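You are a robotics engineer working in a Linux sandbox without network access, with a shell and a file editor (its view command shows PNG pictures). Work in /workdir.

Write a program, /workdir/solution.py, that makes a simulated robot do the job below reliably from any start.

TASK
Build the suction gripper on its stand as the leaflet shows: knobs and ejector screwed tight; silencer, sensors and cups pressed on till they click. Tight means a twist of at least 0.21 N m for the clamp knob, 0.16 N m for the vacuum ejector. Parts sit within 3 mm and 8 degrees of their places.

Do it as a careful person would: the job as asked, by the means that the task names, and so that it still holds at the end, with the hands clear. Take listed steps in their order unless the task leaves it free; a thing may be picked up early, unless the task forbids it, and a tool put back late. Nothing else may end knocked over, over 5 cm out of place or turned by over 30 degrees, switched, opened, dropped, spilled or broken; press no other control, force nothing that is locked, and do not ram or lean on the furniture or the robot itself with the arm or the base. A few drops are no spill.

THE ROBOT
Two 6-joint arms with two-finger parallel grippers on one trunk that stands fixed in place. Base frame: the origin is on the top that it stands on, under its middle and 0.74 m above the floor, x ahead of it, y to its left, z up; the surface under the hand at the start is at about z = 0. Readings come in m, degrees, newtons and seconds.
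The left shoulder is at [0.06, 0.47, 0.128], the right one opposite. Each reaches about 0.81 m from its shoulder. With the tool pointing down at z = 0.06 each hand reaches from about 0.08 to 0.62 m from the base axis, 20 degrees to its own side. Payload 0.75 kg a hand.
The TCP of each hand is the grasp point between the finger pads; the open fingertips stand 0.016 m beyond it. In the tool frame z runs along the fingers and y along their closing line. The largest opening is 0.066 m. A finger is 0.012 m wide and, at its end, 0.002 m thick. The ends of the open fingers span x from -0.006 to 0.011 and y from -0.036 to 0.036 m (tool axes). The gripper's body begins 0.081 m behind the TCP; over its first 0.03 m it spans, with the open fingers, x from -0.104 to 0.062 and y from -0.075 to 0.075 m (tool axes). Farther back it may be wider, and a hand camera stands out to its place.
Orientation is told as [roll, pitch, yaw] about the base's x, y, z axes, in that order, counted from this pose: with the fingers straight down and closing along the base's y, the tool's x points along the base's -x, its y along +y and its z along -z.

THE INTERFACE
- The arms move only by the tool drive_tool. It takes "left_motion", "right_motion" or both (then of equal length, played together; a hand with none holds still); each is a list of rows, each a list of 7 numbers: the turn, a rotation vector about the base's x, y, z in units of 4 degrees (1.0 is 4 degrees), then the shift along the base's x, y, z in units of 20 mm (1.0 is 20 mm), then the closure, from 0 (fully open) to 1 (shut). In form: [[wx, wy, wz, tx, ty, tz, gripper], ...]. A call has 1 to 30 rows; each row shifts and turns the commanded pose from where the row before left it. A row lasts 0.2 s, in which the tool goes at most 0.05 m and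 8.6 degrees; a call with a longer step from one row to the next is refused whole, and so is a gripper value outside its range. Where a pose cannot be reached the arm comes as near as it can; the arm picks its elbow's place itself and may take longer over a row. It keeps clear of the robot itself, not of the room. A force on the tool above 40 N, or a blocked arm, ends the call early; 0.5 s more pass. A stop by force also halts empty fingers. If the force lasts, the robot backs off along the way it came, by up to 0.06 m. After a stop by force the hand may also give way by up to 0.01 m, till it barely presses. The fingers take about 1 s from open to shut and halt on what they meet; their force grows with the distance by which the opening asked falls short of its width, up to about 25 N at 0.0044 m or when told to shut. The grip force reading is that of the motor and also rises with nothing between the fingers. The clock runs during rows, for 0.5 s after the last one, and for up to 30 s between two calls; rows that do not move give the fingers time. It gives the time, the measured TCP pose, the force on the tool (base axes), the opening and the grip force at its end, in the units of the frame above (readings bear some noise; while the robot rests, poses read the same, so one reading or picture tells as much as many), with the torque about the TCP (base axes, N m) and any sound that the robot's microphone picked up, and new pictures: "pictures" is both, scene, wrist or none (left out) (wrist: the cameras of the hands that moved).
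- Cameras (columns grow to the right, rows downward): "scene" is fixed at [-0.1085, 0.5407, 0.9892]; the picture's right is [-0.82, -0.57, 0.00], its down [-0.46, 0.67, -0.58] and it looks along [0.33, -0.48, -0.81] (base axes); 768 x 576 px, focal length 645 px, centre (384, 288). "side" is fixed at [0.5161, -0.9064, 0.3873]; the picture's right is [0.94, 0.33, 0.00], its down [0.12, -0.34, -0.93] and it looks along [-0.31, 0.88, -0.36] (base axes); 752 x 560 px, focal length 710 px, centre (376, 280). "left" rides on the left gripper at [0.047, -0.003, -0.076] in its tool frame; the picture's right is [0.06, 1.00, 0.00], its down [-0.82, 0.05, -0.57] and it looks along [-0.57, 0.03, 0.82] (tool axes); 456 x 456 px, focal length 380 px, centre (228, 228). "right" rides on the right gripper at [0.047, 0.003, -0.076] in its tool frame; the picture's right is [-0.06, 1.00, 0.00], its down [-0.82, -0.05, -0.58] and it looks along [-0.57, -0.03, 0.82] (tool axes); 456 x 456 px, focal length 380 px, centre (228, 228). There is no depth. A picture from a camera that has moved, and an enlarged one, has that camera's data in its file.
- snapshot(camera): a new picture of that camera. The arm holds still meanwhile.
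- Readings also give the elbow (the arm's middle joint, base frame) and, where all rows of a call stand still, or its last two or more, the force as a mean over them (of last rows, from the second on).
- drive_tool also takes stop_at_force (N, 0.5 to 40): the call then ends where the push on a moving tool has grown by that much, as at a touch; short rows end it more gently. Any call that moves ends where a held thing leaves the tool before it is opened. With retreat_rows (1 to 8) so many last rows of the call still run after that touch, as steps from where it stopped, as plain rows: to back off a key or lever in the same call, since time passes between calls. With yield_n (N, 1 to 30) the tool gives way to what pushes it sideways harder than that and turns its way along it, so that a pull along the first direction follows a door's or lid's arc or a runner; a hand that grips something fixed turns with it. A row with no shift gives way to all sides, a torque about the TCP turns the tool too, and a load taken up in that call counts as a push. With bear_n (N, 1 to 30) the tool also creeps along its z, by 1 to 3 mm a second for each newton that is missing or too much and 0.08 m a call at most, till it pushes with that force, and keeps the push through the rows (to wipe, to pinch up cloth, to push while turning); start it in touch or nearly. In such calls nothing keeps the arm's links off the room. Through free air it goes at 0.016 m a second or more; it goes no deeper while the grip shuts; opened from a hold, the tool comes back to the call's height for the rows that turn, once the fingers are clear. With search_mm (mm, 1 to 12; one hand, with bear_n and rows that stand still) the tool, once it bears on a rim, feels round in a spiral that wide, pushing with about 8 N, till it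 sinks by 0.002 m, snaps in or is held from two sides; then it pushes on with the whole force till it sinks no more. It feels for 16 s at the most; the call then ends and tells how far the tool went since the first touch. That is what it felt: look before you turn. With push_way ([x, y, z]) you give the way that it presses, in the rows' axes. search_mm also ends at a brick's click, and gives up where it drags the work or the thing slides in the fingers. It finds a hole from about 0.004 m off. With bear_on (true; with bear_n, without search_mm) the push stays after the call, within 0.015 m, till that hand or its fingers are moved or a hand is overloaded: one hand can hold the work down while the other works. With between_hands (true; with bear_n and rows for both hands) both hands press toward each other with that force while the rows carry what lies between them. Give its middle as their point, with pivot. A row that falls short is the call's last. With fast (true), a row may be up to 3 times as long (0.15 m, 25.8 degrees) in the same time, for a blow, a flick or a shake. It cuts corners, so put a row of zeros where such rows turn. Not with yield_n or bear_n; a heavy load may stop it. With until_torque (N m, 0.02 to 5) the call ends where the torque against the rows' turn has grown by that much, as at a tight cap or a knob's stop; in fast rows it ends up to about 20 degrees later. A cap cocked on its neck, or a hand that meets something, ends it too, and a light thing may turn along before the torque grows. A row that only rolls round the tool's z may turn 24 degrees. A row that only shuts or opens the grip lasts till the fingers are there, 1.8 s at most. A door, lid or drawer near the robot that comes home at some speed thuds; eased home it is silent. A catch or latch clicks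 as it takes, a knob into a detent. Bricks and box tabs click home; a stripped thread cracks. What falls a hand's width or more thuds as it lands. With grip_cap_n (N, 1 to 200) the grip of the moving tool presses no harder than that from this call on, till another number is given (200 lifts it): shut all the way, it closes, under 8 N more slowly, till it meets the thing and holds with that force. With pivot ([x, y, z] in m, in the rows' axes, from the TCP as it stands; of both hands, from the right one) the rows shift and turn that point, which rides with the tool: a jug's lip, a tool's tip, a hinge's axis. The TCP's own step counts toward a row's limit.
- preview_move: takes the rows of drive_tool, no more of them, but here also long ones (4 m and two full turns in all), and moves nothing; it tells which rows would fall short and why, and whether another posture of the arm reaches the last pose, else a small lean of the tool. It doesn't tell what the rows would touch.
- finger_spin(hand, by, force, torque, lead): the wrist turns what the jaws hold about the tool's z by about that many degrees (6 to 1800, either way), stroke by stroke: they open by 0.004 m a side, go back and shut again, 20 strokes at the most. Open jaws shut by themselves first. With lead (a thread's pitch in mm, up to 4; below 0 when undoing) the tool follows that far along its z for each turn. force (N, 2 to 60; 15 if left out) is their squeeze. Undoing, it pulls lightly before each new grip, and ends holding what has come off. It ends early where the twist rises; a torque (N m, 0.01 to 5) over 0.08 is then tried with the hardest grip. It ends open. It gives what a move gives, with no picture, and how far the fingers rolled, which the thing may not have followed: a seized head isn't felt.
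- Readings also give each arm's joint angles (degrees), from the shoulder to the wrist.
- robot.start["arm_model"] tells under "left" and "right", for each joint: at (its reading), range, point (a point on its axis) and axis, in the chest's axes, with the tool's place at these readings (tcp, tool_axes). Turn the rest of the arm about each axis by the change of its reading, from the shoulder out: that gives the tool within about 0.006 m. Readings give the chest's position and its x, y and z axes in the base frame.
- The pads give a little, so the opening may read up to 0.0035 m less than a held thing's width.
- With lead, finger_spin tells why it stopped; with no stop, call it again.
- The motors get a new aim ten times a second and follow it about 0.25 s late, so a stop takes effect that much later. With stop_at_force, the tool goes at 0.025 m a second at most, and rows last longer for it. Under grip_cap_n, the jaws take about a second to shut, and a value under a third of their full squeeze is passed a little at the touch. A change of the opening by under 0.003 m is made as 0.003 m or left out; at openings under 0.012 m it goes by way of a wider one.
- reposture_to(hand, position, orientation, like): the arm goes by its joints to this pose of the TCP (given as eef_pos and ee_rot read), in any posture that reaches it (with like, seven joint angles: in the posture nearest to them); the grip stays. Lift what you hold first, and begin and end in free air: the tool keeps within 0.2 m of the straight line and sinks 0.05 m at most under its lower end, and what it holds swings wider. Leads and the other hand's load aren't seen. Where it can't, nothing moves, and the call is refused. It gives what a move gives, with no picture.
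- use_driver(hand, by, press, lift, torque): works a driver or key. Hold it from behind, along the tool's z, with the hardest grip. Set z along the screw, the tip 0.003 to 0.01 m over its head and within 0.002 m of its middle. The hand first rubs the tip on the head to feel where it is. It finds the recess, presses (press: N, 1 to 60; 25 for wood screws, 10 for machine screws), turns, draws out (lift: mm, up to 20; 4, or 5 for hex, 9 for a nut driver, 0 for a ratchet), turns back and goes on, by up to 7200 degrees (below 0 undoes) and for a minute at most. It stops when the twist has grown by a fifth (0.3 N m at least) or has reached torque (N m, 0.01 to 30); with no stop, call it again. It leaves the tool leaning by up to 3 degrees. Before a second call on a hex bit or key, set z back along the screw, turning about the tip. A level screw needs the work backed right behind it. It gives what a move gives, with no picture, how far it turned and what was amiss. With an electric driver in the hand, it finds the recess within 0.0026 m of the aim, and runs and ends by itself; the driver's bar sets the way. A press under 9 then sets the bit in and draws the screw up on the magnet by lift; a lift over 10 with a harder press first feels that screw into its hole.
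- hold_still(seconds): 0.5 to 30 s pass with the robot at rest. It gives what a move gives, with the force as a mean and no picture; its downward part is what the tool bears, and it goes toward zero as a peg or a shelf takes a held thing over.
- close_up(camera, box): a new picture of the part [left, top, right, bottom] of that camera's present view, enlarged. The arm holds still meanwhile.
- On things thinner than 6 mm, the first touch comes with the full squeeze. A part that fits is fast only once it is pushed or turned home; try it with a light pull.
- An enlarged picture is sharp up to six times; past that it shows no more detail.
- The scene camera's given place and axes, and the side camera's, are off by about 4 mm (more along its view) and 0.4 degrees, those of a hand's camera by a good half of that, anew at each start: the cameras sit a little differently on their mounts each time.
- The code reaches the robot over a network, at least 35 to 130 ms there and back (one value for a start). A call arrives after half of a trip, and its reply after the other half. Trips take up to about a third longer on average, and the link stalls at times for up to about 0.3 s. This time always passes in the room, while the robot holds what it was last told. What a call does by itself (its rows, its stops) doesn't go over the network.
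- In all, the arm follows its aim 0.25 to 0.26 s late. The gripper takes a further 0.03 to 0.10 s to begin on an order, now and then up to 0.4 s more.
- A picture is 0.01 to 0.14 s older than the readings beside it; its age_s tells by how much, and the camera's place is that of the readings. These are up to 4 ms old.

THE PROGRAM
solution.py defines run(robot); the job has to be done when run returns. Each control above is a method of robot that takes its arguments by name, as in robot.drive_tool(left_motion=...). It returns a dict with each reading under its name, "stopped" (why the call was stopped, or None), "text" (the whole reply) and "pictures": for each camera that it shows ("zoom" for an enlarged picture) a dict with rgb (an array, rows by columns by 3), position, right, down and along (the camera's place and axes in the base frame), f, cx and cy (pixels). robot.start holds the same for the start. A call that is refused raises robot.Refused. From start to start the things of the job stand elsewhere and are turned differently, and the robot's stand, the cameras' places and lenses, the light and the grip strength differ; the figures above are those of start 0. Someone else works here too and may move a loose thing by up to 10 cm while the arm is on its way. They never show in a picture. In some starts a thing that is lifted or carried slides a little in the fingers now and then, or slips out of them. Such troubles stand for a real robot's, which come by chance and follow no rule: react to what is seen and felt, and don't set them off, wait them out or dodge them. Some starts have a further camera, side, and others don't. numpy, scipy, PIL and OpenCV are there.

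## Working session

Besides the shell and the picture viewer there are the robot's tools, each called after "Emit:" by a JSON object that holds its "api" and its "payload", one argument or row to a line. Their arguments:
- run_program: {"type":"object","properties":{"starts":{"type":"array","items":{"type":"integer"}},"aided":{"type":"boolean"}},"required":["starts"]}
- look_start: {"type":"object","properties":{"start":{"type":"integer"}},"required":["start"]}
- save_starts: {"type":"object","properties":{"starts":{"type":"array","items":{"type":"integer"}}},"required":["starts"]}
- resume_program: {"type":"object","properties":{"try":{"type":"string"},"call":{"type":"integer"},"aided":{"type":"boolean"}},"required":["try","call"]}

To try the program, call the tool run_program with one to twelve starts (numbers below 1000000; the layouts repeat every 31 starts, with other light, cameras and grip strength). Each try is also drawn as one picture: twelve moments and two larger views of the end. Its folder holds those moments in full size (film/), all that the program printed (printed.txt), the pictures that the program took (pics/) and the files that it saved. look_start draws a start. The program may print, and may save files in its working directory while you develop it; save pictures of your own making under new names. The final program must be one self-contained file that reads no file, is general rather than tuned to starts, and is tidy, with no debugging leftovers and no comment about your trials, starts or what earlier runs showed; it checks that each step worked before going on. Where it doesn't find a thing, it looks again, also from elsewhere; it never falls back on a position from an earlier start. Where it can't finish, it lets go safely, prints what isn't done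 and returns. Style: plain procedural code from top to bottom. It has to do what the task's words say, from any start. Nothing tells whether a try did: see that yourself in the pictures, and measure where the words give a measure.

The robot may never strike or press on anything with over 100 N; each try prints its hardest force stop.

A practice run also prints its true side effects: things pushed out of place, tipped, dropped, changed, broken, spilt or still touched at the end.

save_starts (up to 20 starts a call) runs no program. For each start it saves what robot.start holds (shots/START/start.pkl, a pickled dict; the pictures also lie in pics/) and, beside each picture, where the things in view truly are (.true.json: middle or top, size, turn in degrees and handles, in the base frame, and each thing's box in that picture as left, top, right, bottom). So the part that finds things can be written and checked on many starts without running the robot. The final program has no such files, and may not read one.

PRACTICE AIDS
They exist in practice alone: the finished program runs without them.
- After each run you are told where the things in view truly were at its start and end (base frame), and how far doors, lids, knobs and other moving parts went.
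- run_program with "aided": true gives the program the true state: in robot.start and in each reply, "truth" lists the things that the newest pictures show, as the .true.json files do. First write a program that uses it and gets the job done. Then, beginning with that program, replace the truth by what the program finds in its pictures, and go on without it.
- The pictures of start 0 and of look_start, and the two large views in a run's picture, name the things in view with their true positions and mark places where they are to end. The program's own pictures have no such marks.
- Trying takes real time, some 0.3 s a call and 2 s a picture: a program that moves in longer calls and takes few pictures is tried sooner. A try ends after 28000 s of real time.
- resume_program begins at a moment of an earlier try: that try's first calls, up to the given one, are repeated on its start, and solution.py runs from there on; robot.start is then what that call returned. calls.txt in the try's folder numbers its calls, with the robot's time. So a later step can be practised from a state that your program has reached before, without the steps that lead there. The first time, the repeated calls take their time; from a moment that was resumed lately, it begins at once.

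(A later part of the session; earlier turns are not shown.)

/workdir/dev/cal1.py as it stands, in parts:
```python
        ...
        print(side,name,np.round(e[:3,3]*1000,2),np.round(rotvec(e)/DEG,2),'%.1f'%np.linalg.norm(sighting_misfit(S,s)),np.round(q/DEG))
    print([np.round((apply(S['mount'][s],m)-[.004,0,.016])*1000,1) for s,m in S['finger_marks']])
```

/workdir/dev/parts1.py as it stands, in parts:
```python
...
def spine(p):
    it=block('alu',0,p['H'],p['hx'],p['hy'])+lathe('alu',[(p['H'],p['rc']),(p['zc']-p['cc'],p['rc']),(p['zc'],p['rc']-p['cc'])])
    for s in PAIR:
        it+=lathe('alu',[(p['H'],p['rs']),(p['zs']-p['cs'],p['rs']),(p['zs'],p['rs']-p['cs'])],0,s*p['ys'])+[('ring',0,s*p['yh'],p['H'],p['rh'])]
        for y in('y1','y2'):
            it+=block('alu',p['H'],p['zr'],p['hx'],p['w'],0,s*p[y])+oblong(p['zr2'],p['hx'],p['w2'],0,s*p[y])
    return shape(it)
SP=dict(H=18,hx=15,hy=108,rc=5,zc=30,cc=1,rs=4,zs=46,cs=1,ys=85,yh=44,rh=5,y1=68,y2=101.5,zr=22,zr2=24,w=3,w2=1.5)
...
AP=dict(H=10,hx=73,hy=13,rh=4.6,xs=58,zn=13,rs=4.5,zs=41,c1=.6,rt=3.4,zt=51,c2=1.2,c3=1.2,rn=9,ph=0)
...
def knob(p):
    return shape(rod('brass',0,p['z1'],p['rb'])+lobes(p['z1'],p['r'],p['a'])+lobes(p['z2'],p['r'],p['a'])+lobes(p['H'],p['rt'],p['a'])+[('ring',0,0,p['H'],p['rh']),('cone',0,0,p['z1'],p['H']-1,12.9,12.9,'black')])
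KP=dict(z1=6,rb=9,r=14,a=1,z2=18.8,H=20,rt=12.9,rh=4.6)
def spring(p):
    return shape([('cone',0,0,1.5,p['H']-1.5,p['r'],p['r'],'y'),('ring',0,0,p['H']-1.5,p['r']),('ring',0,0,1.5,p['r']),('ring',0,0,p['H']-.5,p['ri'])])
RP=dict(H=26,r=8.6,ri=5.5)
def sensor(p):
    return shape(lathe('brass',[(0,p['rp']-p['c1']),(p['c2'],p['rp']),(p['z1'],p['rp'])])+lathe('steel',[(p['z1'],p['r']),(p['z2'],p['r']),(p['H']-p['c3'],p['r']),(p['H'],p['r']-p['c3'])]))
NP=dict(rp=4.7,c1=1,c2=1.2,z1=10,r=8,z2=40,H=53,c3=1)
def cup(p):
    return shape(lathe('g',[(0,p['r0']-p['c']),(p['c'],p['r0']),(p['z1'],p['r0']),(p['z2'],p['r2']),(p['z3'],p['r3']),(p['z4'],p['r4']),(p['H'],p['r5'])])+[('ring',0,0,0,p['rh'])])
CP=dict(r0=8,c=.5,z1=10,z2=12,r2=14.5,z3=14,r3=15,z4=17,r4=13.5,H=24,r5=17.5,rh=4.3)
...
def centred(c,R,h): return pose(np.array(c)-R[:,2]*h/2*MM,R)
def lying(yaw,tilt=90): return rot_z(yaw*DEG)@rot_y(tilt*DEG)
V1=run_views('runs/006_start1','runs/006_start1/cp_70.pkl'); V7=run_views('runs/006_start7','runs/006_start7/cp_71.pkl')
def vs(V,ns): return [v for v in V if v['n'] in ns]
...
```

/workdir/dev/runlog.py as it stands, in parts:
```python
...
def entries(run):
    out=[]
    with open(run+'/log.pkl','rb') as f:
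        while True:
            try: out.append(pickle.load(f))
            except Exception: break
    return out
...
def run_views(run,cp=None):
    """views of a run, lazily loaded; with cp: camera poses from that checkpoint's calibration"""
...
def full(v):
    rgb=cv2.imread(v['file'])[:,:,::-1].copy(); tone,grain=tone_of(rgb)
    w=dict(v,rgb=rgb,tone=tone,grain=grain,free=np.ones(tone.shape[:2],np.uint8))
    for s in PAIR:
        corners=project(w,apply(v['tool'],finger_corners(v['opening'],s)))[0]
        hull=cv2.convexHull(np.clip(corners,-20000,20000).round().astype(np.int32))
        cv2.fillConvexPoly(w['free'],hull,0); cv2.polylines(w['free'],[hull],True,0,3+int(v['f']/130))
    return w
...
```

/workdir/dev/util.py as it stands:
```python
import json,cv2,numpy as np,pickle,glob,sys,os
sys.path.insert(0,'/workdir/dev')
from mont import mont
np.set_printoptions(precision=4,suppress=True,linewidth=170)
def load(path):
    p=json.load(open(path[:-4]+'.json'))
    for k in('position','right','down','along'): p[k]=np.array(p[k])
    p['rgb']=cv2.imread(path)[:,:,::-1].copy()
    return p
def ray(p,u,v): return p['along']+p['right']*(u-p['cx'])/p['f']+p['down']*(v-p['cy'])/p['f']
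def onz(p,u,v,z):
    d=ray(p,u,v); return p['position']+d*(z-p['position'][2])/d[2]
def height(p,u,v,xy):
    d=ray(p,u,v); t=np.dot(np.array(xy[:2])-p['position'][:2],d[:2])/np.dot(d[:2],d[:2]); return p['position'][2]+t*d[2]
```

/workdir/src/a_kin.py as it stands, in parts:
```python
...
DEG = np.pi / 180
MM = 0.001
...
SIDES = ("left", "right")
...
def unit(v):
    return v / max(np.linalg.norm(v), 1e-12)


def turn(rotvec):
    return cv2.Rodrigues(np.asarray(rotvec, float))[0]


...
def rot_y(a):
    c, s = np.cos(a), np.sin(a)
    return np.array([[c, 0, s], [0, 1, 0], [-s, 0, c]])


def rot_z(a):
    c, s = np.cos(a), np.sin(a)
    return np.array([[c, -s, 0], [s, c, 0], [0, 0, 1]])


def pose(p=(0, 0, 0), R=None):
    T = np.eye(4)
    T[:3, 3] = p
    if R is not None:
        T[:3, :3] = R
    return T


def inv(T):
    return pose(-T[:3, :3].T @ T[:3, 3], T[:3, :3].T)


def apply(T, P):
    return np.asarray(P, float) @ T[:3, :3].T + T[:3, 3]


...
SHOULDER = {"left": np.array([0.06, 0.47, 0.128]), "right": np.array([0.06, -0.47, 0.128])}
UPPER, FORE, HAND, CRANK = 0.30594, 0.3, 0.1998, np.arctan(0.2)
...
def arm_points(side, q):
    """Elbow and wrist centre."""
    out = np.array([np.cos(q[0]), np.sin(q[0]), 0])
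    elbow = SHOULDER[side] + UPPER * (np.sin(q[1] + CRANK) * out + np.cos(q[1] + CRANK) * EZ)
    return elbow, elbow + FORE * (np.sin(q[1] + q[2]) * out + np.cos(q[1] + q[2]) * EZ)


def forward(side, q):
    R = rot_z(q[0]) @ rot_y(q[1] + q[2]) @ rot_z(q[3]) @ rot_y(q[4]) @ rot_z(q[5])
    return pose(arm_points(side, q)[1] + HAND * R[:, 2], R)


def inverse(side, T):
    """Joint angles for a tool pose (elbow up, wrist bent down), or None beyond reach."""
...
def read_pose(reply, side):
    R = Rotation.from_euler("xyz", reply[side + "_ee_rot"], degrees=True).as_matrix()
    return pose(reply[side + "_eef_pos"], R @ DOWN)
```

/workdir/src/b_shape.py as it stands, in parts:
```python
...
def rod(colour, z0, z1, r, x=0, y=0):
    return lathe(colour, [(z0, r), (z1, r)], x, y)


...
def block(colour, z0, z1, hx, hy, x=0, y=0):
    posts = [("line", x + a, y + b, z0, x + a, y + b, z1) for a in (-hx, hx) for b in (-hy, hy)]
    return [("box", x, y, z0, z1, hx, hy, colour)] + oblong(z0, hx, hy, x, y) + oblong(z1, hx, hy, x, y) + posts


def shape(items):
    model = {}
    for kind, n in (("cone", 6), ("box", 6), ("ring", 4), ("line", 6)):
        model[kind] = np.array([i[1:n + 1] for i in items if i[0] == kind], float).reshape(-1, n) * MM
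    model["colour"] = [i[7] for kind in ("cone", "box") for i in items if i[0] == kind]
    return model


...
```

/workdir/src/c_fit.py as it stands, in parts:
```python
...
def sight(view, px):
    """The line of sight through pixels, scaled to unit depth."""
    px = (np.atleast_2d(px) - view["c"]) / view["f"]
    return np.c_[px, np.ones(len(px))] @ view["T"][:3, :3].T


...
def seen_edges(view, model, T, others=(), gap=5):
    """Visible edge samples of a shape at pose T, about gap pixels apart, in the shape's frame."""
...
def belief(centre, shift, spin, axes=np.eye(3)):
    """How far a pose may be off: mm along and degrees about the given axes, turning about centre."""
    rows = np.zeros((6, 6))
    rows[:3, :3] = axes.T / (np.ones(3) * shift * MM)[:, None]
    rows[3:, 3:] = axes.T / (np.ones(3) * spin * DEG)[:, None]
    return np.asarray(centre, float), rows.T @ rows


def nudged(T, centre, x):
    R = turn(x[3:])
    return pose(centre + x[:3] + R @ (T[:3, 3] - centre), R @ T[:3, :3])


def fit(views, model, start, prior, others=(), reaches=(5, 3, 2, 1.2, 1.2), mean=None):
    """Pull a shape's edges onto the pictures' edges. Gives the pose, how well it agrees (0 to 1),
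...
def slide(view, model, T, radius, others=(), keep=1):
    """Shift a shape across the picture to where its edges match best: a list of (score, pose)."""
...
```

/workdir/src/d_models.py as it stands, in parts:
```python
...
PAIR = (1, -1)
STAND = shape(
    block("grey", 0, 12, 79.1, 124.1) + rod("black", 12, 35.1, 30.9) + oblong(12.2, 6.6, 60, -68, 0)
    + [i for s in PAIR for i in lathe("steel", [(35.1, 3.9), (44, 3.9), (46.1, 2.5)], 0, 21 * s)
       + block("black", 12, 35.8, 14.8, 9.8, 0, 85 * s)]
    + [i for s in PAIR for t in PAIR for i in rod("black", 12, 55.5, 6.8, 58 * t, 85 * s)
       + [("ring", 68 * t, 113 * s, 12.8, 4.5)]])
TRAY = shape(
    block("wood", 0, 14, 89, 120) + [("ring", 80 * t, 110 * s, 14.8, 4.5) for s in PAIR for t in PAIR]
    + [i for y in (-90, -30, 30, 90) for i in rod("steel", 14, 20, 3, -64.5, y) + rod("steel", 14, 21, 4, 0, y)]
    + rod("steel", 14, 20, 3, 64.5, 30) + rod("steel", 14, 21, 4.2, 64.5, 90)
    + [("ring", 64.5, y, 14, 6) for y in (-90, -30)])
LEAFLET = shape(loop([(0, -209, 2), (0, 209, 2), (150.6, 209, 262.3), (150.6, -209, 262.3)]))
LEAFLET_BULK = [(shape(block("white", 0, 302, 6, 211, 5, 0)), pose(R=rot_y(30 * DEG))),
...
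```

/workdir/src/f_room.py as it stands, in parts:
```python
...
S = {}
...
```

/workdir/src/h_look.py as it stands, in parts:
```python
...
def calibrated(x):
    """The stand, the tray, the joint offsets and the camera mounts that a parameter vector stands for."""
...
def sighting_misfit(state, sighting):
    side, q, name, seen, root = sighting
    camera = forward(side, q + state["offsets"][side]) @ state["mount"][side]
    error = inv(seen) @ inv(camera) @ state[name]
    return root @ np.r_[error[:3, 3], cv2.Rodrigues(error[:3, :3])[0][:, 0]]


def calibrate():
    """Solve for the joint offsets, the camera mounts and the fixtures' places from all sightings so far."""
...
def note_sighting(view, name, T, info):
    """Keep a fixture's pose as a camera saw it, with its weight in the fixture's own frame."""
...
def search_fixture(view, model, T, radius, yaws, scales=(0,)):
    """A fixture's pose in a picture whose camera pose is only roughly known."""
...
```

View /workdir/tmp/m1.png

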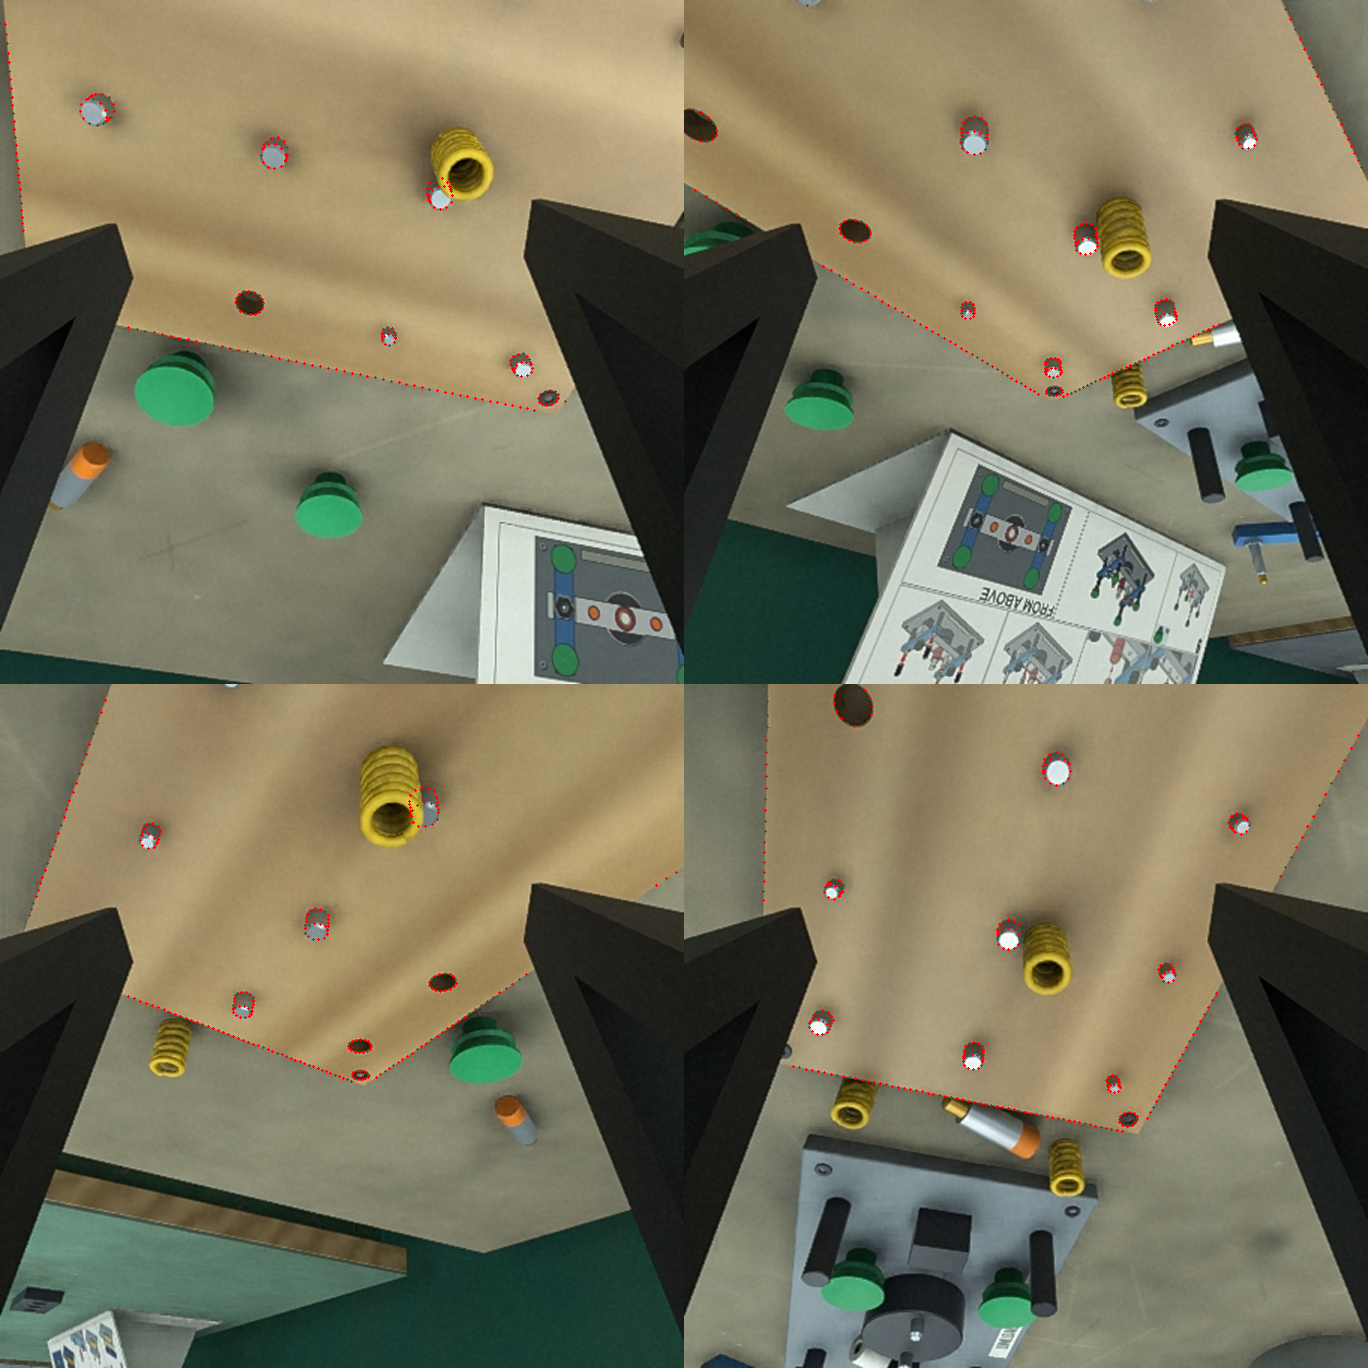

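```bash
cd /workdir && python3 - <<'EOF'
s=open('src/d_models.py').read()
a=s.index('TRAY = '); b=s.index('LEAFLET = ')
s=s[:a]+'''TRAY = shape(
    block("wood", 0, 14, 90, 120) + [("ring", 81 * t, 111 * s, 15, 4.5) for s in PAIR for t in PAIR]
    + [i for y in (-90, -30, 30, 90) for i in rod("steel", 14, 20, 2.7, -65, y) + rod("steel", 14, 22, 4.2, 0, y)]
    + rod("steel", 14, 19.3, 2.7, 65, 30) + rod("steel", 14, 20.4, 4, 65, 90)
    + [("ring", 65, y, 14, 5.75) for y in (-90, -30)])
'''+s[b:]
open('src/d_models.py','w').write(s)
EOF
cat > dev/cal2.py <<'EOF'
from runlog import *
from scipy.optimize import least_squares
def collect(run,cp):
    st=pickle.load(open(cp,'rb'))[0]; S.clear(); S.update(st); S['sightings']=[]; leads={}
    for e in entries(run):
        if e[0]=='call': leads[e[1]]=e[6]
    out=[]
    for v in run_views(run,cp):
        if v['f']>400: continue
        w=full(v)
        for name,M in(('stand',STAND),('tray',TRAY)):
            if len(seen_edges(w,M,S[name])[0])<130: continue
            T,a,n,H=search_fixture(w,M,S[name],14,(0,))
            if a>.6 and n>110: note_sighting(w,name,T,H); out.append((S['sightings'][-1],leads[v['n']][v['side']]))
    return dict(S),out
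if __name__=='__main__':
    pickle.dump([collect('runs/006_start7','runs/006_start7/cp_71.pkl'),collect('runs/006_start1','runs/006_start1/cp_70.pkl')],open('tmp/sight.pkl','wb'))
EOF
python3 dev/cal2.py; cat > dev/cal3.py <<'EOF'
from runlog import *
from scipy.optimize import least_squares
def torques(side,q):
    # unit gravity torques (lever arms, m): hand mass at 0.09 behind the TCP
    def V(q):
        e,w=arm_points(side,q); T=forward(side,q); return 1.0*apply(T,[-.01,0,-.12])[2]+.5*w[2]+.8*e[2]
    return np.array([(V(q+1e-5*e)-V(q))/1e-5 for e in np.eye(6)])
for st,data in pickle.load(open('tmp/sight.pkl','rb')):
    S.clear(); S.update(st); print(len(data))
    feats={'none':lambda s,q,l:0*q,'flex':lambda s,q,l:-torques(s,q)*4,'lash':lambda s,q,l:l,'gain':lambda s,q,l:q,'sin':lambda s,q,l:np.sin(q),'cos':lambda s,q,l:np.cos(q)}
    for name in [('none',),('flex',),('lash',),('gain',),('sin','cos'),('flex','lash')]:
        F=[[feats[n](s[0],s[1],l) for n in name] for s,l in data]
        def res(x,show=False):
            state=calibrated(x[:30]); k=x[30:].reshape(2,-1,6); r=[]
            for (s,l),f in zip(data,F):
                dq=(k[SIDES.index(s[0])]*f).sum(0)*DEG
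                r.append(sighting_misfit(state,(s[0],s[1]+dq)+s[2:]))
            if show: return np.array(r)
            arm=np.r_[np.array([1,.6,.6,3,3,3])*DEG,[3*MM]*3,[.25*DEG]*3]
            r+=[(apply(state['mount'][side],m)-[.004,0,.016])/np.array([.3,.3,.8])/MM for side,m in S['finger_marks']]
            return np.concatenate(r+[x[6:30]/np.r_[arm,arm],x[30:]/1.0])
        x=least_squares(res,np.r_[S['x'],np.zeros(12*len(name))],x_scale=np.r_[[.001]*30,[.1]*12*len(name)]).x
        print(name,'chi2/n %.2f'%(res(x,True)**2).sum(1).mean(),np.round(x[:6]*1000,1),np.round(x[6:12]/DEG,2),np.round(x[18:24]/DEG,2)); print('    ',np.round(x[30:],2))
EOF
python3 dev/cal3.py
```

```text
35
('none',) chi2/n 7.83 [ 324.2   64.6    5.4    8.9 -300.2   -2.7] [ 2.31 -0.47  0.4  -4.04  0.66  0.03] [-1.6  -0.51  0.03  5.38 -1.17 -0.27]
     [0. 0. 0. 0. 0. 0. 0. 0. 0. 0. 0. 0.]
('flex',) chi2/n 5.63 [ 322.    66.2    8.5    9.4 -300.2   -2.1] [ 2.19 -1.7  -0.24 -4.02  0.56 -0.26] [-1.34 -0.22 -0.02  5.38 -1.05 -0.2 ]
     [ 0.    0.24  0.73  1.54 -0.09 -0.01 -0.   -0.06 -0.1   0.64  0.61  0.15]
('lash',) chi2/n 6.55 [ 323.2   65.1    6.3    9.  -300.3   -2.6] [ 2.23 -0.55  0.53 -4.06  0.73 -0.16] [-1.5  -0.53  0.08  5.41 -1.2  -0.22]
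     [ 0.02  0.1   0.02 -0.03  0.05  0.16  0.01  0.01 -0.01  0.01  0.04  0.04]
('gain',) chi2/n 4.18 [ 320.3   65.9    9.5    9.6 -299.9   -1.3] [ 2.43 -1.16  1.43 -4.05  0.78 -0.47] [-1.2  -0.47  0.42  5.37 -1.3  -0.14]
     [ 0.4   0.42 -0.2  -0.35 -0.11  0.1  -0.01 -0.29 -0.19 -0.25  0.1  -0.03]
('sin', 'cos') chi2/n 3.02 [ 319.6   66.5   10.3    9.7 -299.8   -2.3] [ 1.79 -0.08  0.98 -3.75  1.23 -0.68] [-1.03  0.16  0.13  4.87 -0.37 -0.05]
     [ 0.    0.18  0.39 -0.56 -0.69  0.1   0.39 -1.26  0.32 -0.3  -0.03  0.2  -0.1  -0.56 -0.02 -0.27 -0.8  -0.03 -0.05 -0.58  0.19  0.57 -0.34 -0.13]
('flex', 'lash') chi2/n 4.77 [ 321.6   66.2    8.2    9.4 -300.2   -2. ] [ 2.15 -1.52 -0.36 -4.02  0.66 -0.33] [-1.32 -0.23  0.    5.41 -1.07 -0.17]
     [ 0.    0.19  0.77  1.52  0.31 -0.04  0.02  0.05 -0.02 -0.03  0.02  0.12  0.   -0.06 -0.07  0.6   0.99  0.15  0.    0.02 -0.02  0.    0.04  0.02]
48
('none',) chi2/n 3.41 [ 321.6  -41.4   -9.5   10.3 -300.3    0.2] [-0.62 -0.15 -0.1   0.3  -1.71  1.53] [-0.92 -0.02  0.23  1.2   0.31 -3.57]
     [0. 0. 0. 0. 0. 0. 0. 0. 0. 0. 0. 0.]
('flex',) chi2/n 3.15 [ 321.4  -41.6   -9.6   10.3 -300.3    0.7] [-0.64 -0.06 -0.29  0.3  -1.7   1.51] [-0.91 -0.27  0.49  1.19  0.25 -3.57]
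     [-0.   -0.02  0.09  0.17 -0.14 -0.03 -0.    0.06 -0.09 -0.23 -0.15 -0.01]
('lash',) chi2/n 3.36 [ 321.6  -41.4   -9.6   10.3 -300.3    0.1] [-0.62 -0.14 -0.11  0.29 -1.7   1.54] [-0.92 -0.02  0.23  1.2   0.32 -3.57]
     [ 0.01  0.02  0.03  0.01  0.01  0.02  0.   -0.   -0.01 -0.01 -0.    0.01]
('gain',) chi2/n 3.09 [ 321.7  -41.1   -9.2   10.3 -300.2    1. ] [-0.62 -0.12  0.14  0.3  -1.58  1.52] [-0.82 -0.05  0.19  1.19  0.34 -3.58]
     [-0.02 -0.15 -0.13 -0.12 -0.11  0.01 -0.09  0.12  0.01  0.03 -0.06 -0.03]
('sin', 'cos') chi2/n 2.99 [ 321.8  -41.3   -9.4   10.3 -300.2    1.1] [-0.55  0.04 -0.11  0.64 -1.76  1.55] [-0.84 -0.41  0.35  1.14  0.28 -3.58]
     [ 0.01 -0.22  0.   -0.12  0.02  0.02 -0.04 -0.12  0.13 -0.37  0.12  0.   -0.1   0.19 -0.12  0.05 -0.06 -0.03 -0.01  0.35  0.02  0.05  0.09 -0.02]
('flex', 'lash') chi2/n 3.09 [ 321.5  -41.6   -9.7   10.3 -300.3    0.7] [-0.63  0.03 -0.4   0.29 -1.68  1.53] [-0.92 -0.26  0.49  1.19  0.24 -3.56]
     [ 0.   -0.04  0.13  0.16 -0.26 -0.02  0.01  0.03  0.04  0.01  0.01  0.02  0.    0.06 -0.09 -0.3  -0.14 -0.02  0.   -0.01 -0.   -0.01  0.    0.01]
```

```bash
cd /workdir && cat > dev/cal4.py <<'EOF'
from runlog import *
def torques(side,q):
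    def V(q):
        e,w=arm_points(side,q); T=forward(side,q); return 1.0*apply(T,[-.01,0,-.12])[2]+.5*w[2]+.8*e[2]
    return np.array([(V(q+1e-5*e)-V(q))/1e-5 for e in np.eye(6)])
def fwd(side,q,E):
    # E: 7x6 twists inserted before each joint and at the end
    X=lambda e:pose(e[:3],turn(e[3:]))
    T=pose(SHOULDER[side])@X(E[0])@pose(R=rot_z(q[0]))@X(E[1])@pose(R=rot_y(q[1]))@pose(UPPER*np.array([np.sin(CRANK),0,np.cos(CRANK)]))@X(E[2])@pose(R=rot_y(q[2]))@pose((0,0,FORE))@X(E[3])@pose(R=rot_z(q[3]))@X(E[4])@pose(R=rot_y(q[4]))@X(E[5])@pose(R=rot_z(q[5]))@pose((0,0,HAND))
    return T
for st,data in pickle.load(open('tmp/sight.pkl','rb')):
    S.clear(); S.update(st); S['sightings']=[s for s,l in data]
    for i in range(3): calibrate()
    x=S['x']
    def res(x,side=None,E=np.zeros((7,6)),dq=None):
        state=calibrated(x); r=[]
        for (sd,q,name,seen,root),l in data:
            qq=q+state['offsets'][sd]+(dq(sd,q,l) if dq and sd==side else 0)
            cam=fwd(sd,qq,E if sd==side else np.zeros((7,6)))@state['mount'][sd]; e=inv(seen)@inv(cam)@state[name]
            r.append(root@np.r_[e[:3,3],cv2.Rodrigues(e[:3,:3])[0][:,0]])
        arm=np.r_[np.array([1,.6,.6,3,3,3])*DEG,[3*MM]*3,[.25*DEG]*3]
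        r+=[(apply(state['mount'][sd],m)-[.004,0,.016])/np.array([.3,.3,.8])/MM for sd,m in S['finger_marks']]
        return np.concatenate(r+[x[6:30]/np.r_[arm,arm]])
    r0=res(x); J=np.array([(res(x+1e-6*e)-r0)/1e-6 for e in np.eye(30)]).T
    C={}
    for side in SIDES:
        for j in range(6):
            for k in range(6):
                E=np.zeros((7,6)); E[j,k]=1e-6; C[side,'link',j,k]=(res(x,side,E)-r0)/1e-6*(MM if k<3 else DEG)
            ej=np.eye(6)[j]*1e-6
            fs={'flex':lambda s,q,l:-4*torques(s,q)[j],'lash':lambda s,q,l:l[j],'sin':lambda s,q,l:np.sin(q[j]),'cos':lambda s,q,l:np.cos(q[j]),'sin2':lambda s,q,l:np.sin(2*q[j]),'cos2':lambda s,q,l:np.cos(2*q[j])}
            for n,f in fs.items(): C[side,n,j]=(res(x,side,dq=lambda s,q,l:ej*f(s,q,l))-r0)/1e-6*DEG
    print('chi2',r0@r0,len(r0)); chosen=[]
    for it in range(6):
        sc=[]
        for k in C:
            if k in chosen: continue
            A=np.c_[J,np.array([C[c] for c in chosen+[k]]).T]; P=np.diag(np.r_[np.zeros(30),np.ones(len(chosen)+1)/1.5**2])
            d=np.linalg.solve(A.T@A+P+1e-9*np.eye(len(P)),-A.T@r0); rr=r0+A@d; sc.append((rr@rr+d@P@d,k,d[-1]))
        sc.sort(key=lambda s:s[0]); print([(round(a),b,round(float(c),2)) for a,b,c in sc[:4]]); chosen.append(sc[0][1])
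EOF
python3 dev/cal4.py
```

```text
chi2 315.6436406620581 282
[(184, ('right', 'link', 0, 1), -6.46), (184, ('left', 'link', 0, 1), 6.46), (231, ('right', 'link', 2, 2), -2.59), (241, ('right', 'link', 0, 4), 0.53)]
[(113, ('right', 'link', 0, 4), 0.54), (149, ('right', 'link', 0, 3), 0.43), (152, ('right', 'link', 2, 2), -1.76), (162, ('right', 'link', 0, 2), -2.48)]
[(103, ('left', 'link', 0, 1), 3.55), (104, ('right', 'sin', 2), -0.22), (106, ('right', 'cos2', 2), 0.07), (107, ('right', 'link', 2, 2), -0.85)]
[(94, ('right', 'sin', 2), -0.22), (96, ('right', 'cos2', 2), 0.07), (98, ('right', 'link', 2, 2), -0.74), (98, ('right', 'sin2', 4), -0.1)]
[(87, ('right', 'link', 2, 2), -0.9), (89, ('right', 'flex', 1), -0.05), (90, ('right', 'cos2', 1), 0.09), (90, ('right', 'link', 5, 3), -0.17)]
[(82, ('right', 'link', 0, 3), 0.19), (84, ('right', 'link', 5, 3), -0.16), (84, ('right', 'sin2', 2), -0.05), (85, ('right', 'cos2', 2), -0.25)]
chi2 182.04826218417958 366
[(152, ('right', 'link', 0, 4), -0.34), (169, ('left', 'link', 0, 4), 0.32), (171, ('right', 'link', 0, 3), -0.23), (172, ('right', 'sin2', 1), 0.1)]
[(140, ('left', 'link', 0, 4), 0.32), (149, ('left', 'link', 4, 1), 0.69), (149, ('left', 'link', 5, 1), 0.69), (150, ('left', 'cos2', 3), -0.11)]
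[(138, ('right', 'cos', 4), 0.07), (138, ('right', 'link', 4, 0), 0.28), (138, ('right', 'sin2', 4), 0.04), (138, ('right', 'flex', 4), -0.28)]
[(135, ('right', 'flex', 4), -0.5), (137, ('right', 'link', 3, 2), -0.32), (137, ('right', 'link', 4, 2), -0.32), (137, ('right', 'link', 1, 0), -0.47)]
[(133, ('right', 'flex', 3), -0.27), (133, ('right', 'sin2', 3), 0.04), (133, ('right', 'sin', 3), 0.07), (133, ('right', 'link', 3, 2), -0.32)]
[(132, ('left', 'link', 2, 5), 0.09), (132, ('left', 'link', 3, 3), -0.04), (132, ('left', 'link', 1, 3), 0.07), (132, ('right', 'sin2', 4), -0.13)]
```

```bash
cd /workdir && cat > dev/cal5.py <<'EOF'
from parts1 import *
from scipy.optimize import least_squares
SP.update(H=20,rc=4.5,zc=32,cc=.6,rs=3.95,y1=67.5,y2=102.5,zr=24.9,zr2=24.9,w=2.45,w2=2.45)
AP.update(H=12,rh=4.45,zn=16,rs=4.95,zs=43,c1=1.1,rt=3.5,zt=51,c2=1.3,c3=1.15,rn=9.4,ph=np.pi/6)
KP.update(z1=9.5,rb=8.1,z2=18.5,rt=12.6,rh=4.75); NP.update(rp=5,c1=1.3,c2=1.3,z1=11,z2=41); RP.update(r=8.45,ri=5.3)
CP.update(r0=9,z1=10,z2=12,r2=15,z3=14,r3=16,z4=16.1,r4=14.3,rh=4.6)
sets=[(V7,[(spine(SP),(13,15,17),centred([.225,.241,.023],rot_z((-173+90)*DEG),46)),(arm(AP),(19,21,23),centred([.546,.351,.0255],rot_z((91+90)*DEG),51)),(knob(KP),(25,27,29),centred([.315,.517,.01],rot_z(6*DEG),20)),(spring(RP),(42,44,46),centred([.163,-.082,.013],np.eye(3),26)),(sensor(NP),(48,50,52),centred([.38,-.108,.008],lying(174+180),53)),(cup(CP),(54,56,58),centred([.295,-.418,.012],np.eye(3),24)),(cup(CP),(66,68,70),centred([.188,-.028,.012],lying(0,180),24))]),
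(V1,[(spine(SP),(13,15,17),centred([.089,.173,.023],rot_z((-112+90)*DEG),46)),(arm(AP),(19,21,23),centred([.395,.141,.0255],rot_z((56+90)*DEG),51)),(knob(KP),(25,27,29),centred([.25,.128,.01],rot_z(-150*DEG),20)),(spring(RP),(44,46,48),centred([.267,-.187,.013],np.eye(3),26)),(sensor(NP),(50,52,54),centred([.312,-.203,.008],lying(-22+180),53)),(cup(CP),(57,59,61),centred([.27,-.082,.024],np.eye(3),24))])]
out=[]
for V,items in sets:
    marks=[]
    for k,(M,ns,T) in enumerate(items):
        for v in vs(V,ns):
            w=full(v); f=max([fit([w],M,t,belief(t[:3,3],4,2),reaches=(8,6,5,4,3,2,1.5)) for _,t in slide(w,M,T,10*v['f']/150,keep=3)],key=lambda f:f[1])
            c=[0,0,.012]; marks.append((v['side'],v['q'],apply(inv(w['T'])@f[0],c),apply(T,c),k,f[1]))
    out.append(marks)
pickle.dump(out,open('tmp/marks.pkl','wb'))
EOF
python3 dev/cal5.py; cat > dev/cal6.py <<'EOF'
from runlog import *
from scipy.optimize import least_squares
for (st,data),marks in zip(pickle.load(open('tmp/sight.pkl','rb')),pickle.load(open('tmp/marks.pkl','rb'))):
  S.clear(); S.update(st)
  for use,sp,sr in((0,1e-3,1e-3),(0,4,.4),(1,1e-3,1e-3),(1,1e-3,.4),(1,4,1e-3),(1,4,.4)):
    def cam(x,state,sd,q):
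        b=x[30:36] if sd=='left' else x[36:]; B=nudged(pose(),SHOULDER[sd]*[1,1,0],np.r_[b[:3]*sp*MM,b[3:5]*sr*DEG,0])
        return B@forward(sd,q+state['offsets'][sd])@state['mount'][sd]
    def res(x,show=False):
        state=calibrated(x[:30]); r=[]
        for (sd,q,name,seen,root),l in data:
            e=inv(seen)@inv(cam(x,state,sd,q))@state[name]; r.append(root@np.r_[e[:3,3],cv2.Rodrigues(e[:3,:3])[0][:,0]])
        c=(np.array(r)**2).sum(1).mean()
        arm=np.r_[np.array([2,.6,.6,3,3,3])*DEG,[3*MM]*3,[.25*DEG]*3]
        r+=[(apply(state['mount'][sd],m)-[.004,0,.016])/np.array([.3,.3,.8])/MM for sd,m in S['finger_marks']]
        m=[]
        for sd,q,pc,pw,k,a in marks:
            d=apply(inv(cam(x,state,sd,q)),pw)-pc; u=unit(pc); m.append((d-u*(d@u)*.8)/(.6*MM))
        if show: return c,np.sqrt((np.array(m)**2).sum(1).mean())*.6
        return np.concatenate(r+(m if use else [])+[x[6:30]/np.r_[arm,arm],x[30:]])
    x=least_squares(res,np.r_[S['x'],np.zeros(12)],x_scale=np.r_[[.001]*30,[.1]*12]).x
    print(use,sp,sr,np.round(res(x,True),2),np.round(x[:6]*1000,1),np.round(x[6:12]/DEG,2),np.round(x[18:24]/DEG,2),np.round(x[30:]*np.r_[[sp]*3,[sr]*3,[sp]*3,[sr]*3],2)[[0,1,2,3,4,6,7,8,9,10]])
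EOF
python3 dev/cal6.py
```

```text
0 0.001 0.001 [7.83 5.28] [ 324.3   64.6    5.4    8.9 -300.2   -2.7] [ 2.31 -0.47  0.39 -4.04  0.66  0.03] [-1.61 -0.51  0.03  5.38 -1.17 -0.27] [-0.  0. -0. -0.  0. -0. -0. -0.  0.  0.]
0 4 0.4 [1.82 3.62] [ 321.5   63.3    7.9    9.9 -300.4   -0.4] [ 1.71 -0.07 -0.06 -4.08  0.69 -0.65] [-1.2  -0.44 -0.28  5.31 -0.96 -0.08] [ 0.12  3.57  0.66 -0.06  0.07 -0.12 -3.57 -1.01  0.18  0.4 ]
1 0.001 0.001 [14.67  2.31] [ 322.3   61.6    3.4    8.  -299.5   -3.8] [ 1.92 -0.13 -0.13 -4.1   0.86 -0.19] [-1.51 -0.91  0.76  5.38 -1.27 -0.1 ] [ 0.  0. -0. -0.  0. -0. -0. -0.  0.  0.]
1 0.001 0.4 [12.56  2.14] [ 322.3   61.4    4.     7.8 -299.6   -4.4] [ 1.88 -0.24 -0.15 -4.08  0.91 -0.24] [-1.45 -0.2   0.57  5.3  -1.3  -0.08] [ 0.    0.   -0.    0.02  0.19 -0.   -0.   -0.    0.72  0.07]
1 4 0.001 [3.4  0.71] [ 320.4   60.2   -0.2    9.9 -300.2   -0.3] [ 1.36 -0.11 -0.05 -4.1   0.67 -0.54] [-1.72 -0.67 -0.16  5.38 -0.94 -0.12] [ 1.62  2.31  0.27 -0.    0.   -5.22 -4.16 -2.92  0.    0.  ]
1 4 0.4 [1.95 0.59] [ 320.5   60.2    0.4    9.6 -300.4   -0.8] [ 1.35 -0.06 -0.08 -4.09  0.7  -0.58] [-1.65 -0.45 -0.2   5.32 -0.98 -0.09] [ 1.69  2.24  0.28 -0.09  0.08 -5.1  -4.3  -1.37  0.23  0.34]
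0 0.001 0.001 [3.41 2.76] [ 321.6  -41.4   -9.5   10.3 -300.3    0.1] [-0.62 -0.15 -0.1   0.3  -1.71  1.53] [-0.92 -0.02  0.23  1.2   0.31 -3.58] [-0. -0. -0. -0.  0.  0.  0.  0. -0. -0.]
0 4 0.4 [2.54 2.69] [ 321.5  -41.6   -9.6   10.3 -300.2    0.4] [-0.65 -0.35 -0.13  0.35 -1.63  1.51] [-0.93  0.18  0.33  1.25  0.17 -3.57] [-0.39 -0.08 -0.21  0.07  0.32  0.39  0.08  0.53  0.06 -0.35]
1 0.001 0.001 [4.19 2.09] [ 320.3  -40.8   -7.3   10.3 -300.2    0.2] [-0.73 -0.28  0.15  0.27 -1.75  1.26] [-0.77 -0.01  0.21  1.21  0.34 -3.55] [-0.  0. -0. -0.  0. -0. -0.  0. -0. -0.]
1 0.001 0.4 [3.4  2.06] [ 320.2  -40.9   -7.8   10.4 -300.1    0.5] [-0.78 -0.22  0.13  0.31 -1.75  1.24] [-0.81  0.17  0.24  1.26  0.25 -3.55] [-0.    0.   -0.   -0.17  0.22  0.    0.    0.    0.04 -0.34]
1 4 0.001 [3.24 0.5 ] [ 319.9  -39.8    0.9   10.2 -300.4    0.3] [ 0.   -0.18 -0.14  0.29 -1.65  1.56] [-0.33  0.06  0.29  1.2   0.2  -3.59] [-7.16 -1.36 -0.69 -0.    0.    2.69 -1.13  1.3  -0.   -0.  ]
1 4 0.4 [2.55 0.45] [ 319.9  -39.8    0.3   10.2 -300.2    0.4] [-0.05 -0.36 -0.15  0.33 -1.61  1.54] [-0.37  0.18  0.33  1.25  0.18 -3.57] [-7.13 -1.02 -0.33  0.08  0.31  3.08 -0.77  0.5   0.06 -0.35]
```

```bash
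cd /workdir && cat > dev/an3.py <<'EOF'
from runlog import *
for run in sys.argv[1:]:
    E=[];Q=[]
    for e in entries(run):
        if e[0]=='follow':
            _,n,side,path,q,held=e
            d=forward(side,q)[:3,3]-forward(side,path[-1])[:3,3]; E.append(d*1000); Q.append((q-path[-1])/DEG)
            print(n,side,len(path),np.round(d*1000,1),np.round(Q[-1],2),np.round((path[-1]-path[0])/DEG))
    print(np.std(E,0),np.std(Q,0))
EOF
python3 dev/an3.py runs/006_start7; head -30 runs/006_start7/calls.txt | cut -c1-200
```

```text
1 left 19 [-1.6  1.8  8.2] [ 1.19  0.26 -1.81 -1.05  2.03  0.93] [ 70. -57.  74.   0. -18.  70.]
2 right 6 [ 0.6 -0.8  1. ] [-0.29  0.17 -0.35  0.2   0.21 -0.27] [-27. -11.   9.   0.   1. -27.]
4 left 14 [ 2.   0.3 -7. ] [ 0.24  0.41  0.76  0.01 -0.87  0.4 ] [-62.  26. -19.   1.  -8.  -7.]
5 left 6 [ 0.9  0.2 -0.1] [-0.06  0.35 -0.61  0.39  0.43 -0.32] [  2.  23. -31.  -3.  20. -26.]
6 left 11 [-1.9  0.6 -2. ] [-0.79  0.62 -0.36  1.37  1.03 -0.1 ] [-14. -16.  31.  18. -28. -69.]
7 left 5 [0.2 1.2 1.8] [ 0.24 -0.51  0.26 -0.45 -0.2   1.17] [ -8.  -4.  15.  15. -11.   1.]
8 left 11 [-1.3  0.2  3.4] [ 0.71 -0.21 -0.88 -3.35  1.59  2.38] [ 15. -20.  27. -17. -35.  72.]
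9 left 9 [-0.2 -2.  -2.8] [ 0.23  0.71 -0.38 -0.98  0.25  0.47] [ 11.  13. -26. -16.  31.  65.]
10 left 9 [ 0.5 -2.3 -0.4] [ 0.24  0.91 -1.5  -0.69  0.97  0.93] [-16.  14. -25.  24.  22.  18.]
11 left 2 [0.2 1.6 0.3] [ 0.06 -0.43  0.65  0.11 -0.36  0.14] [ 0.  1.  2. -0. -2. -6.]
12 left 10 [-1.8  0.2  6.8] [ 0.46 -1.14 -0.06 -0.65  0.79 -0.62] [ 49. -37.  50. -40. -10.  52.]
14 left 8 [ 1.9 -0.1 -0.1] [-0.01  0.23 -0.19  0.42 -0.07  0.03] [-34.  -5.  -4.  25.  -1. -71.]
16 left 15 [1.1 1.7 0.8] [ 0.24 -0.1  -0.06 -0.11  0.49  0.48] [ -50.   -4.   16.   30.   -4. -142.]
18 left 20 [-1.8 -1.5 -8.1] [-0.18  0.88  0.2   0.05  0.18 -0.52] [104.  36. -38. -60. -12. 186.]
20 left 13 [-0.7 -1.  -0.5] [-0.54  1.02 -1.53  0.96  1.92  0.13] [-18.   9. -25.  29.  21. -94.]
22 left 9 [-0.   0.6  0.7] [-0.34  0.14 -0.02  1.02  0.51 -0.26] [-18. -12.  29.  31. -24. -64.]
24 left 19 [ 0.1 -3.   7.6] [-0.09 -0.79 -0.91  0.32  2.37 -1.71] [ 72. -30.  45. -69.  -9. 184.]
26 left 6 [-0.4  2.1 -1.1] [ 0.57  0.67 -0.43 -0.17  0.6   0.92] [-26.   6. -11.  31.   3. -59.]
28 left 15 [0.9 0.8 1.5] [-0.3   0.75 -0.73  0.24  1.31 -0.49] [ -32.   -7.   15.   38.   -5. -138.]
30 left 15 [ 3.  -0.2 -3.6] [ 0.05  1.16 -0.37 -0.26  0.26 -0.19] [ 30.   0. -44. -38.  39. 113.]
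31 right 19 [ 3.3  1.2 -7. ] [-0.14  1.18 -0.68 -0.33  0.19  0.09] [ 69.  49. -55.  -0.   6.   7.]
32 right 15 [-0.1  0.2 -2.1] [ 0.54  2.29 -3.76 -1.67  2.66 -1.08] [  9.  15. -11. -16.  -3.  92.]
33 right 5 [-2.  -2.3 -5. ] [ 0.1   0.02  0.85  0.18 -0.14  0.14] [  7. -13.  28. -13. -18.  -3.]
34 right 11 [ 0.1 -0.2  7.4] [-0.82 -0.07 -1.89  3.46  2.95 -2.7 ] [-13. -22.  36.  20. -39. -69.]
35 right 9 [ 0.2  1.2 -1.1] [-0.57  0.75 -0.94  1.73  0.81 -0.3 ] [ -8.  17. -35.  12.  36. -58.]
36 right 13 [1.  2.  1.8] [-0.37  2.69 -5.7   0.86  3.13 -2.11] [ 14.  12. -27. -26.  16. -55.]
37 right 26 [-1.9 -0.7  4.6] [ 0.7   0.54 -1.56 -1.02  2.83  1.39] [-27. -48.  82.  16. -30. 131.]
38 right 7 [-0.  -0.9  1.9] [-0.61 -0.27 -0.1   0.89  0.41 -0.97] [ -7. -15.  21.   7. -22. -42.]
39 right 17 [ 1.5  0.1 -2.7] [ 0.1   1.28 -0.95 -0.49  1.21 -0.41] [ 24.  24. -27. -23.  25. 132.]
40 right 25 [-1.7  0.2  0.1] [ 0.23  1.3  -1.61 -0.09  2.73  0.7 ] [ -22.   -7.    4.   17.   -5. -182.]
41 right 16 [ 1.4 -2.2 -1.5] [ 0.04  0.95 -1.05  0.55  2.24 -0.85] [ 54.   2.  15. -34. -24. 156.]
43 right 6 [-0.4  0.4  0.7] [-0.13 -0.1  -0.02  0.42 -0.04  0.38] [-16.   6. -15.  31.  12. -49.]
45 right 16 [-1.9  0.4  1.3] [-0.23  0.53 -0.78  0.37  1.81 -0.16] [ -19.   -6.   18.   38.  -15. -126.]
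47 right 23 [ 0.7  1.5 -2.7] [ 0.26  1.54 -1.89  0.22  2.33 -0.62] [  9.  14. -14. -70.  -3. 177.]
49 right 7 [-0.3 -0.8 -1.4] [-0.27  0.3  -0.21  0.56  0.48 -0.  ] [-14.   7. -19.  29.  16. -45.]
51 right 16 [-1.5  0.8  1. ] [-0.5   1.   -1.42  0.81  2.87  0.04] [ -17.   -9.   23.   35.  -20. -119.]
53 right 25 [ 1.2 -0.1  7.4] [ 0.23  0.3  -1.77  0.51  2.91 -1.97] [ 16. -39.  46. -71.   0. 190.]
55 right 6 [-1.6  1.5 -1.7] [ 0.29  0.58 -0.14  0.2   0.48  0.3 ] [-30.   5. -10.  30.   1. -61.]
57 right 15 [0.8 2.9 2.7] [ 0.23  0.41 -0.66  0.33  1.29  0.41] [ -36.   -4.   12.   36.   -4. -140.]
59 right 17 [ 0.5 -2.4 -9.1] [-0.18  1.19 -0.03 -0.09  0.15 -0.37] [ 76.  36. -45. -68.  -5. 188.]
61 right 7 [ 0.5 -1.5 -0. ] [-0.31  0.3  -0.5   0.34  0.8   0.19] [-13.   8. -21.  29.  19. -44.]
63 right 16 [-0.4  1.3  0.6] [-0.46  0.98 -1.34  0.9   2.42 -0.06] [ -15.   -9.   23.   35.  -21. -118.]
65 right 17 [ 0.5 -0.2  0.6] [ 0.31  0.97 -1.57  0.1   2.62 -1.33] [ 68.  -3.  10. -69.  -8. 171.]
67 right 6 [ 1.4 -1.1 -2.1] [-0.42  0.18  0.13  0.52 -0.04  0.09] [-14.   7. -17.  29.  14. -44.]
69 right 16 [-1.6  0.3  2.5] [-0.22  0.52 -1.17  0.16  2.26  0.63] [ -16.   -8.   21.   36.  -18. -120.]
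71 right 23 [1.9 2.5 5.7] [ 1.29  0.45 -1.51 -1.01  1.12  0.18] [-63. -30.  -6. -37.  40.  80.]
[1.3364 1.384  3.9216] [0.4508 0.7002 1.1151 0.9688 1.0926 0.9113]
1 4.5 s drive_tool
2 6.2 s drive_tool
3 6.3 s snapshot
4 10.2 s drive_tool
5 12.6 s drive_tool
6 15.9 s drive_tool
7 18.0 s drive_tool
8 21.2 s drive_tool
9 24.1 s drive_tool
10 27.0 s drive_tool
11 28.5 s drive_tool
12 31.6 s drive_tool
13 31.6 s close_up
14 34.2 s drive_tool
15 34.3 s close_up
16 38.3 s drive_tool
17 38.3 s close_up
18 43.3 s drive_tool
19 43.4 s close_up
20 47.0 s drive_tool
21 47.0 s close_up
22 49.8 s drive_tool
23 49.9 s close_up
24 54.7 s drive_tool
25 54.7 s close_up
26 56.9 s drive_tool
27 57.0 s close_up
28 61.0 s drive_tool
29 61.0 s close_up
30 64.6 s drive_tool
```

```bash
cd /workdir && cat > dev/an4.py <<'EOF'
from runlog import *
from scipy.optimize import least_squares
def levers(side,q):
    def V(q):
        e,w=arm_points(side,q); T=forward(side,q); return np.array([e[2],w[2],T[2,2],T[2,0]])
    return np.array([(V(q+1e-5*e)-V(q))/1e-5 for e in np.eye(6)])
for run in sys.argv[1:]:
  for side in SIDES:
    D=[]; R=np.eye(3); p=np.zeros(3)
    es=entries(run); leads={e[1]:e[6] for e in es if e[0]=='call'}
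    for e in es:
        if e[0]=='call' and e[2]=='drive_tool' and side+'_motion' in e[3]:
            for r in e[3][side+'_motion']: R=turn(np.array(r[:3])*4*DEG)@R; p=p+np.array(r[3:6])*.02
            if not np.any(r[:6]) and e[1]+1 in leads:
                q=inverse(side,read_pose(e[4],side)); D.append((R.copy(),p.copy(),q,leads[e[1]+1][side],levers(side,q)))
    T0=read_pose(pickle.load(open('shots/%s/start.pkl'%run.split('start')[1],'rb')),side)
    def res(x):
        out=[]
        for R,p,q,l,L in D:
            qc=inverse(side,pose(T0[:3,3]+x[:3]*MM+p,R@turn(x[3:6]*DEG)@T0[:3,:3]))
            out.append((qc-q)/DEG-x[6:12]*l-np.r_[0,L[1]@x[12:16],L[2,1:]@x[16:19],L[3,2:]@x[19:21],L[4,2:]@x[21:23],L[5,3]*x[23]])
        return np.array(out)
    s=least_squares(lambda x:np.r_[res(x).ravel(),x[12:]*.01],np.zeros(24),loss='soft_l1',f_scale=.2); x=s.x
    print(run,side,len(D),'cmd0',np.round(x[:6],2),'fric',np.round(x[6:12],2),'\n   sag',np.round(x[12:16],2),np.round(x[16:19],2),np.round(x[19:21],2),np.round(x[21:23],2),np.round(x[23],2),'res',np.round(res(x).std(0),2))
EOF
python3 dev/an4.py runs/006_start7 runs/006_start1
```

```text
runs/006_start7 left 17 cmd0 [-0.02  0.43 10.29 -1.32 -0.58 -0.12] fric [0.12 0.6  0.5  0.15 0.09 0.17] 
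   sag [3.75 0.58 0.62 0.17] [2.49 0.43 0.21] [0.48 0.05] [-0.08  0.07] 0.71 res [0.11 0.14 0.2  0.1  0.24 0.17]
runs/006_start7 right 25 cmd0 [-0.06  0.43  5.67  0.43 -0.76 -0.  ] fric [0.11 0.74 0.39 0.21 0.18 0.19] 
   sag [2.5  1.32 0.49 0.11] [ 1.38 -0.5  -0.32] [-0.06  0.07] [0.83 0.29] 1.16 res [0.09 0.17 0.19 0.11 0.22 0.2 ]
runs/006_start1 left 17 cmd0 [-0.38 -0.12  4.95 -0.1  -0.98 -0.03] fric [0.18 0.71 0.28 0.12 0.07 0.24] 
   sag [ 2.74  1.42  0.05 -0.  ] [ 0.44  0.17 -0.13] [ 0.59 -0.01] [-0.41 -0.18] -1.64 res [0.12 0.16 0.17 0.14 0.12 0.17]
runs/006_start1 right 25 cmd0 [-0.47 -0.43  3.55  0.37 -0.6   0.05] fric [0.15 0.61 0.33 0.12 0.12 0.17] 
   sag [0.72 2.15 0.68 0.12] [ 0.96 -0.54 -0.15] [0.72 0.06] [0.93 0.11] -3.83 res [0.12 0.27 0.18 0.14 0.15 0.24]
```

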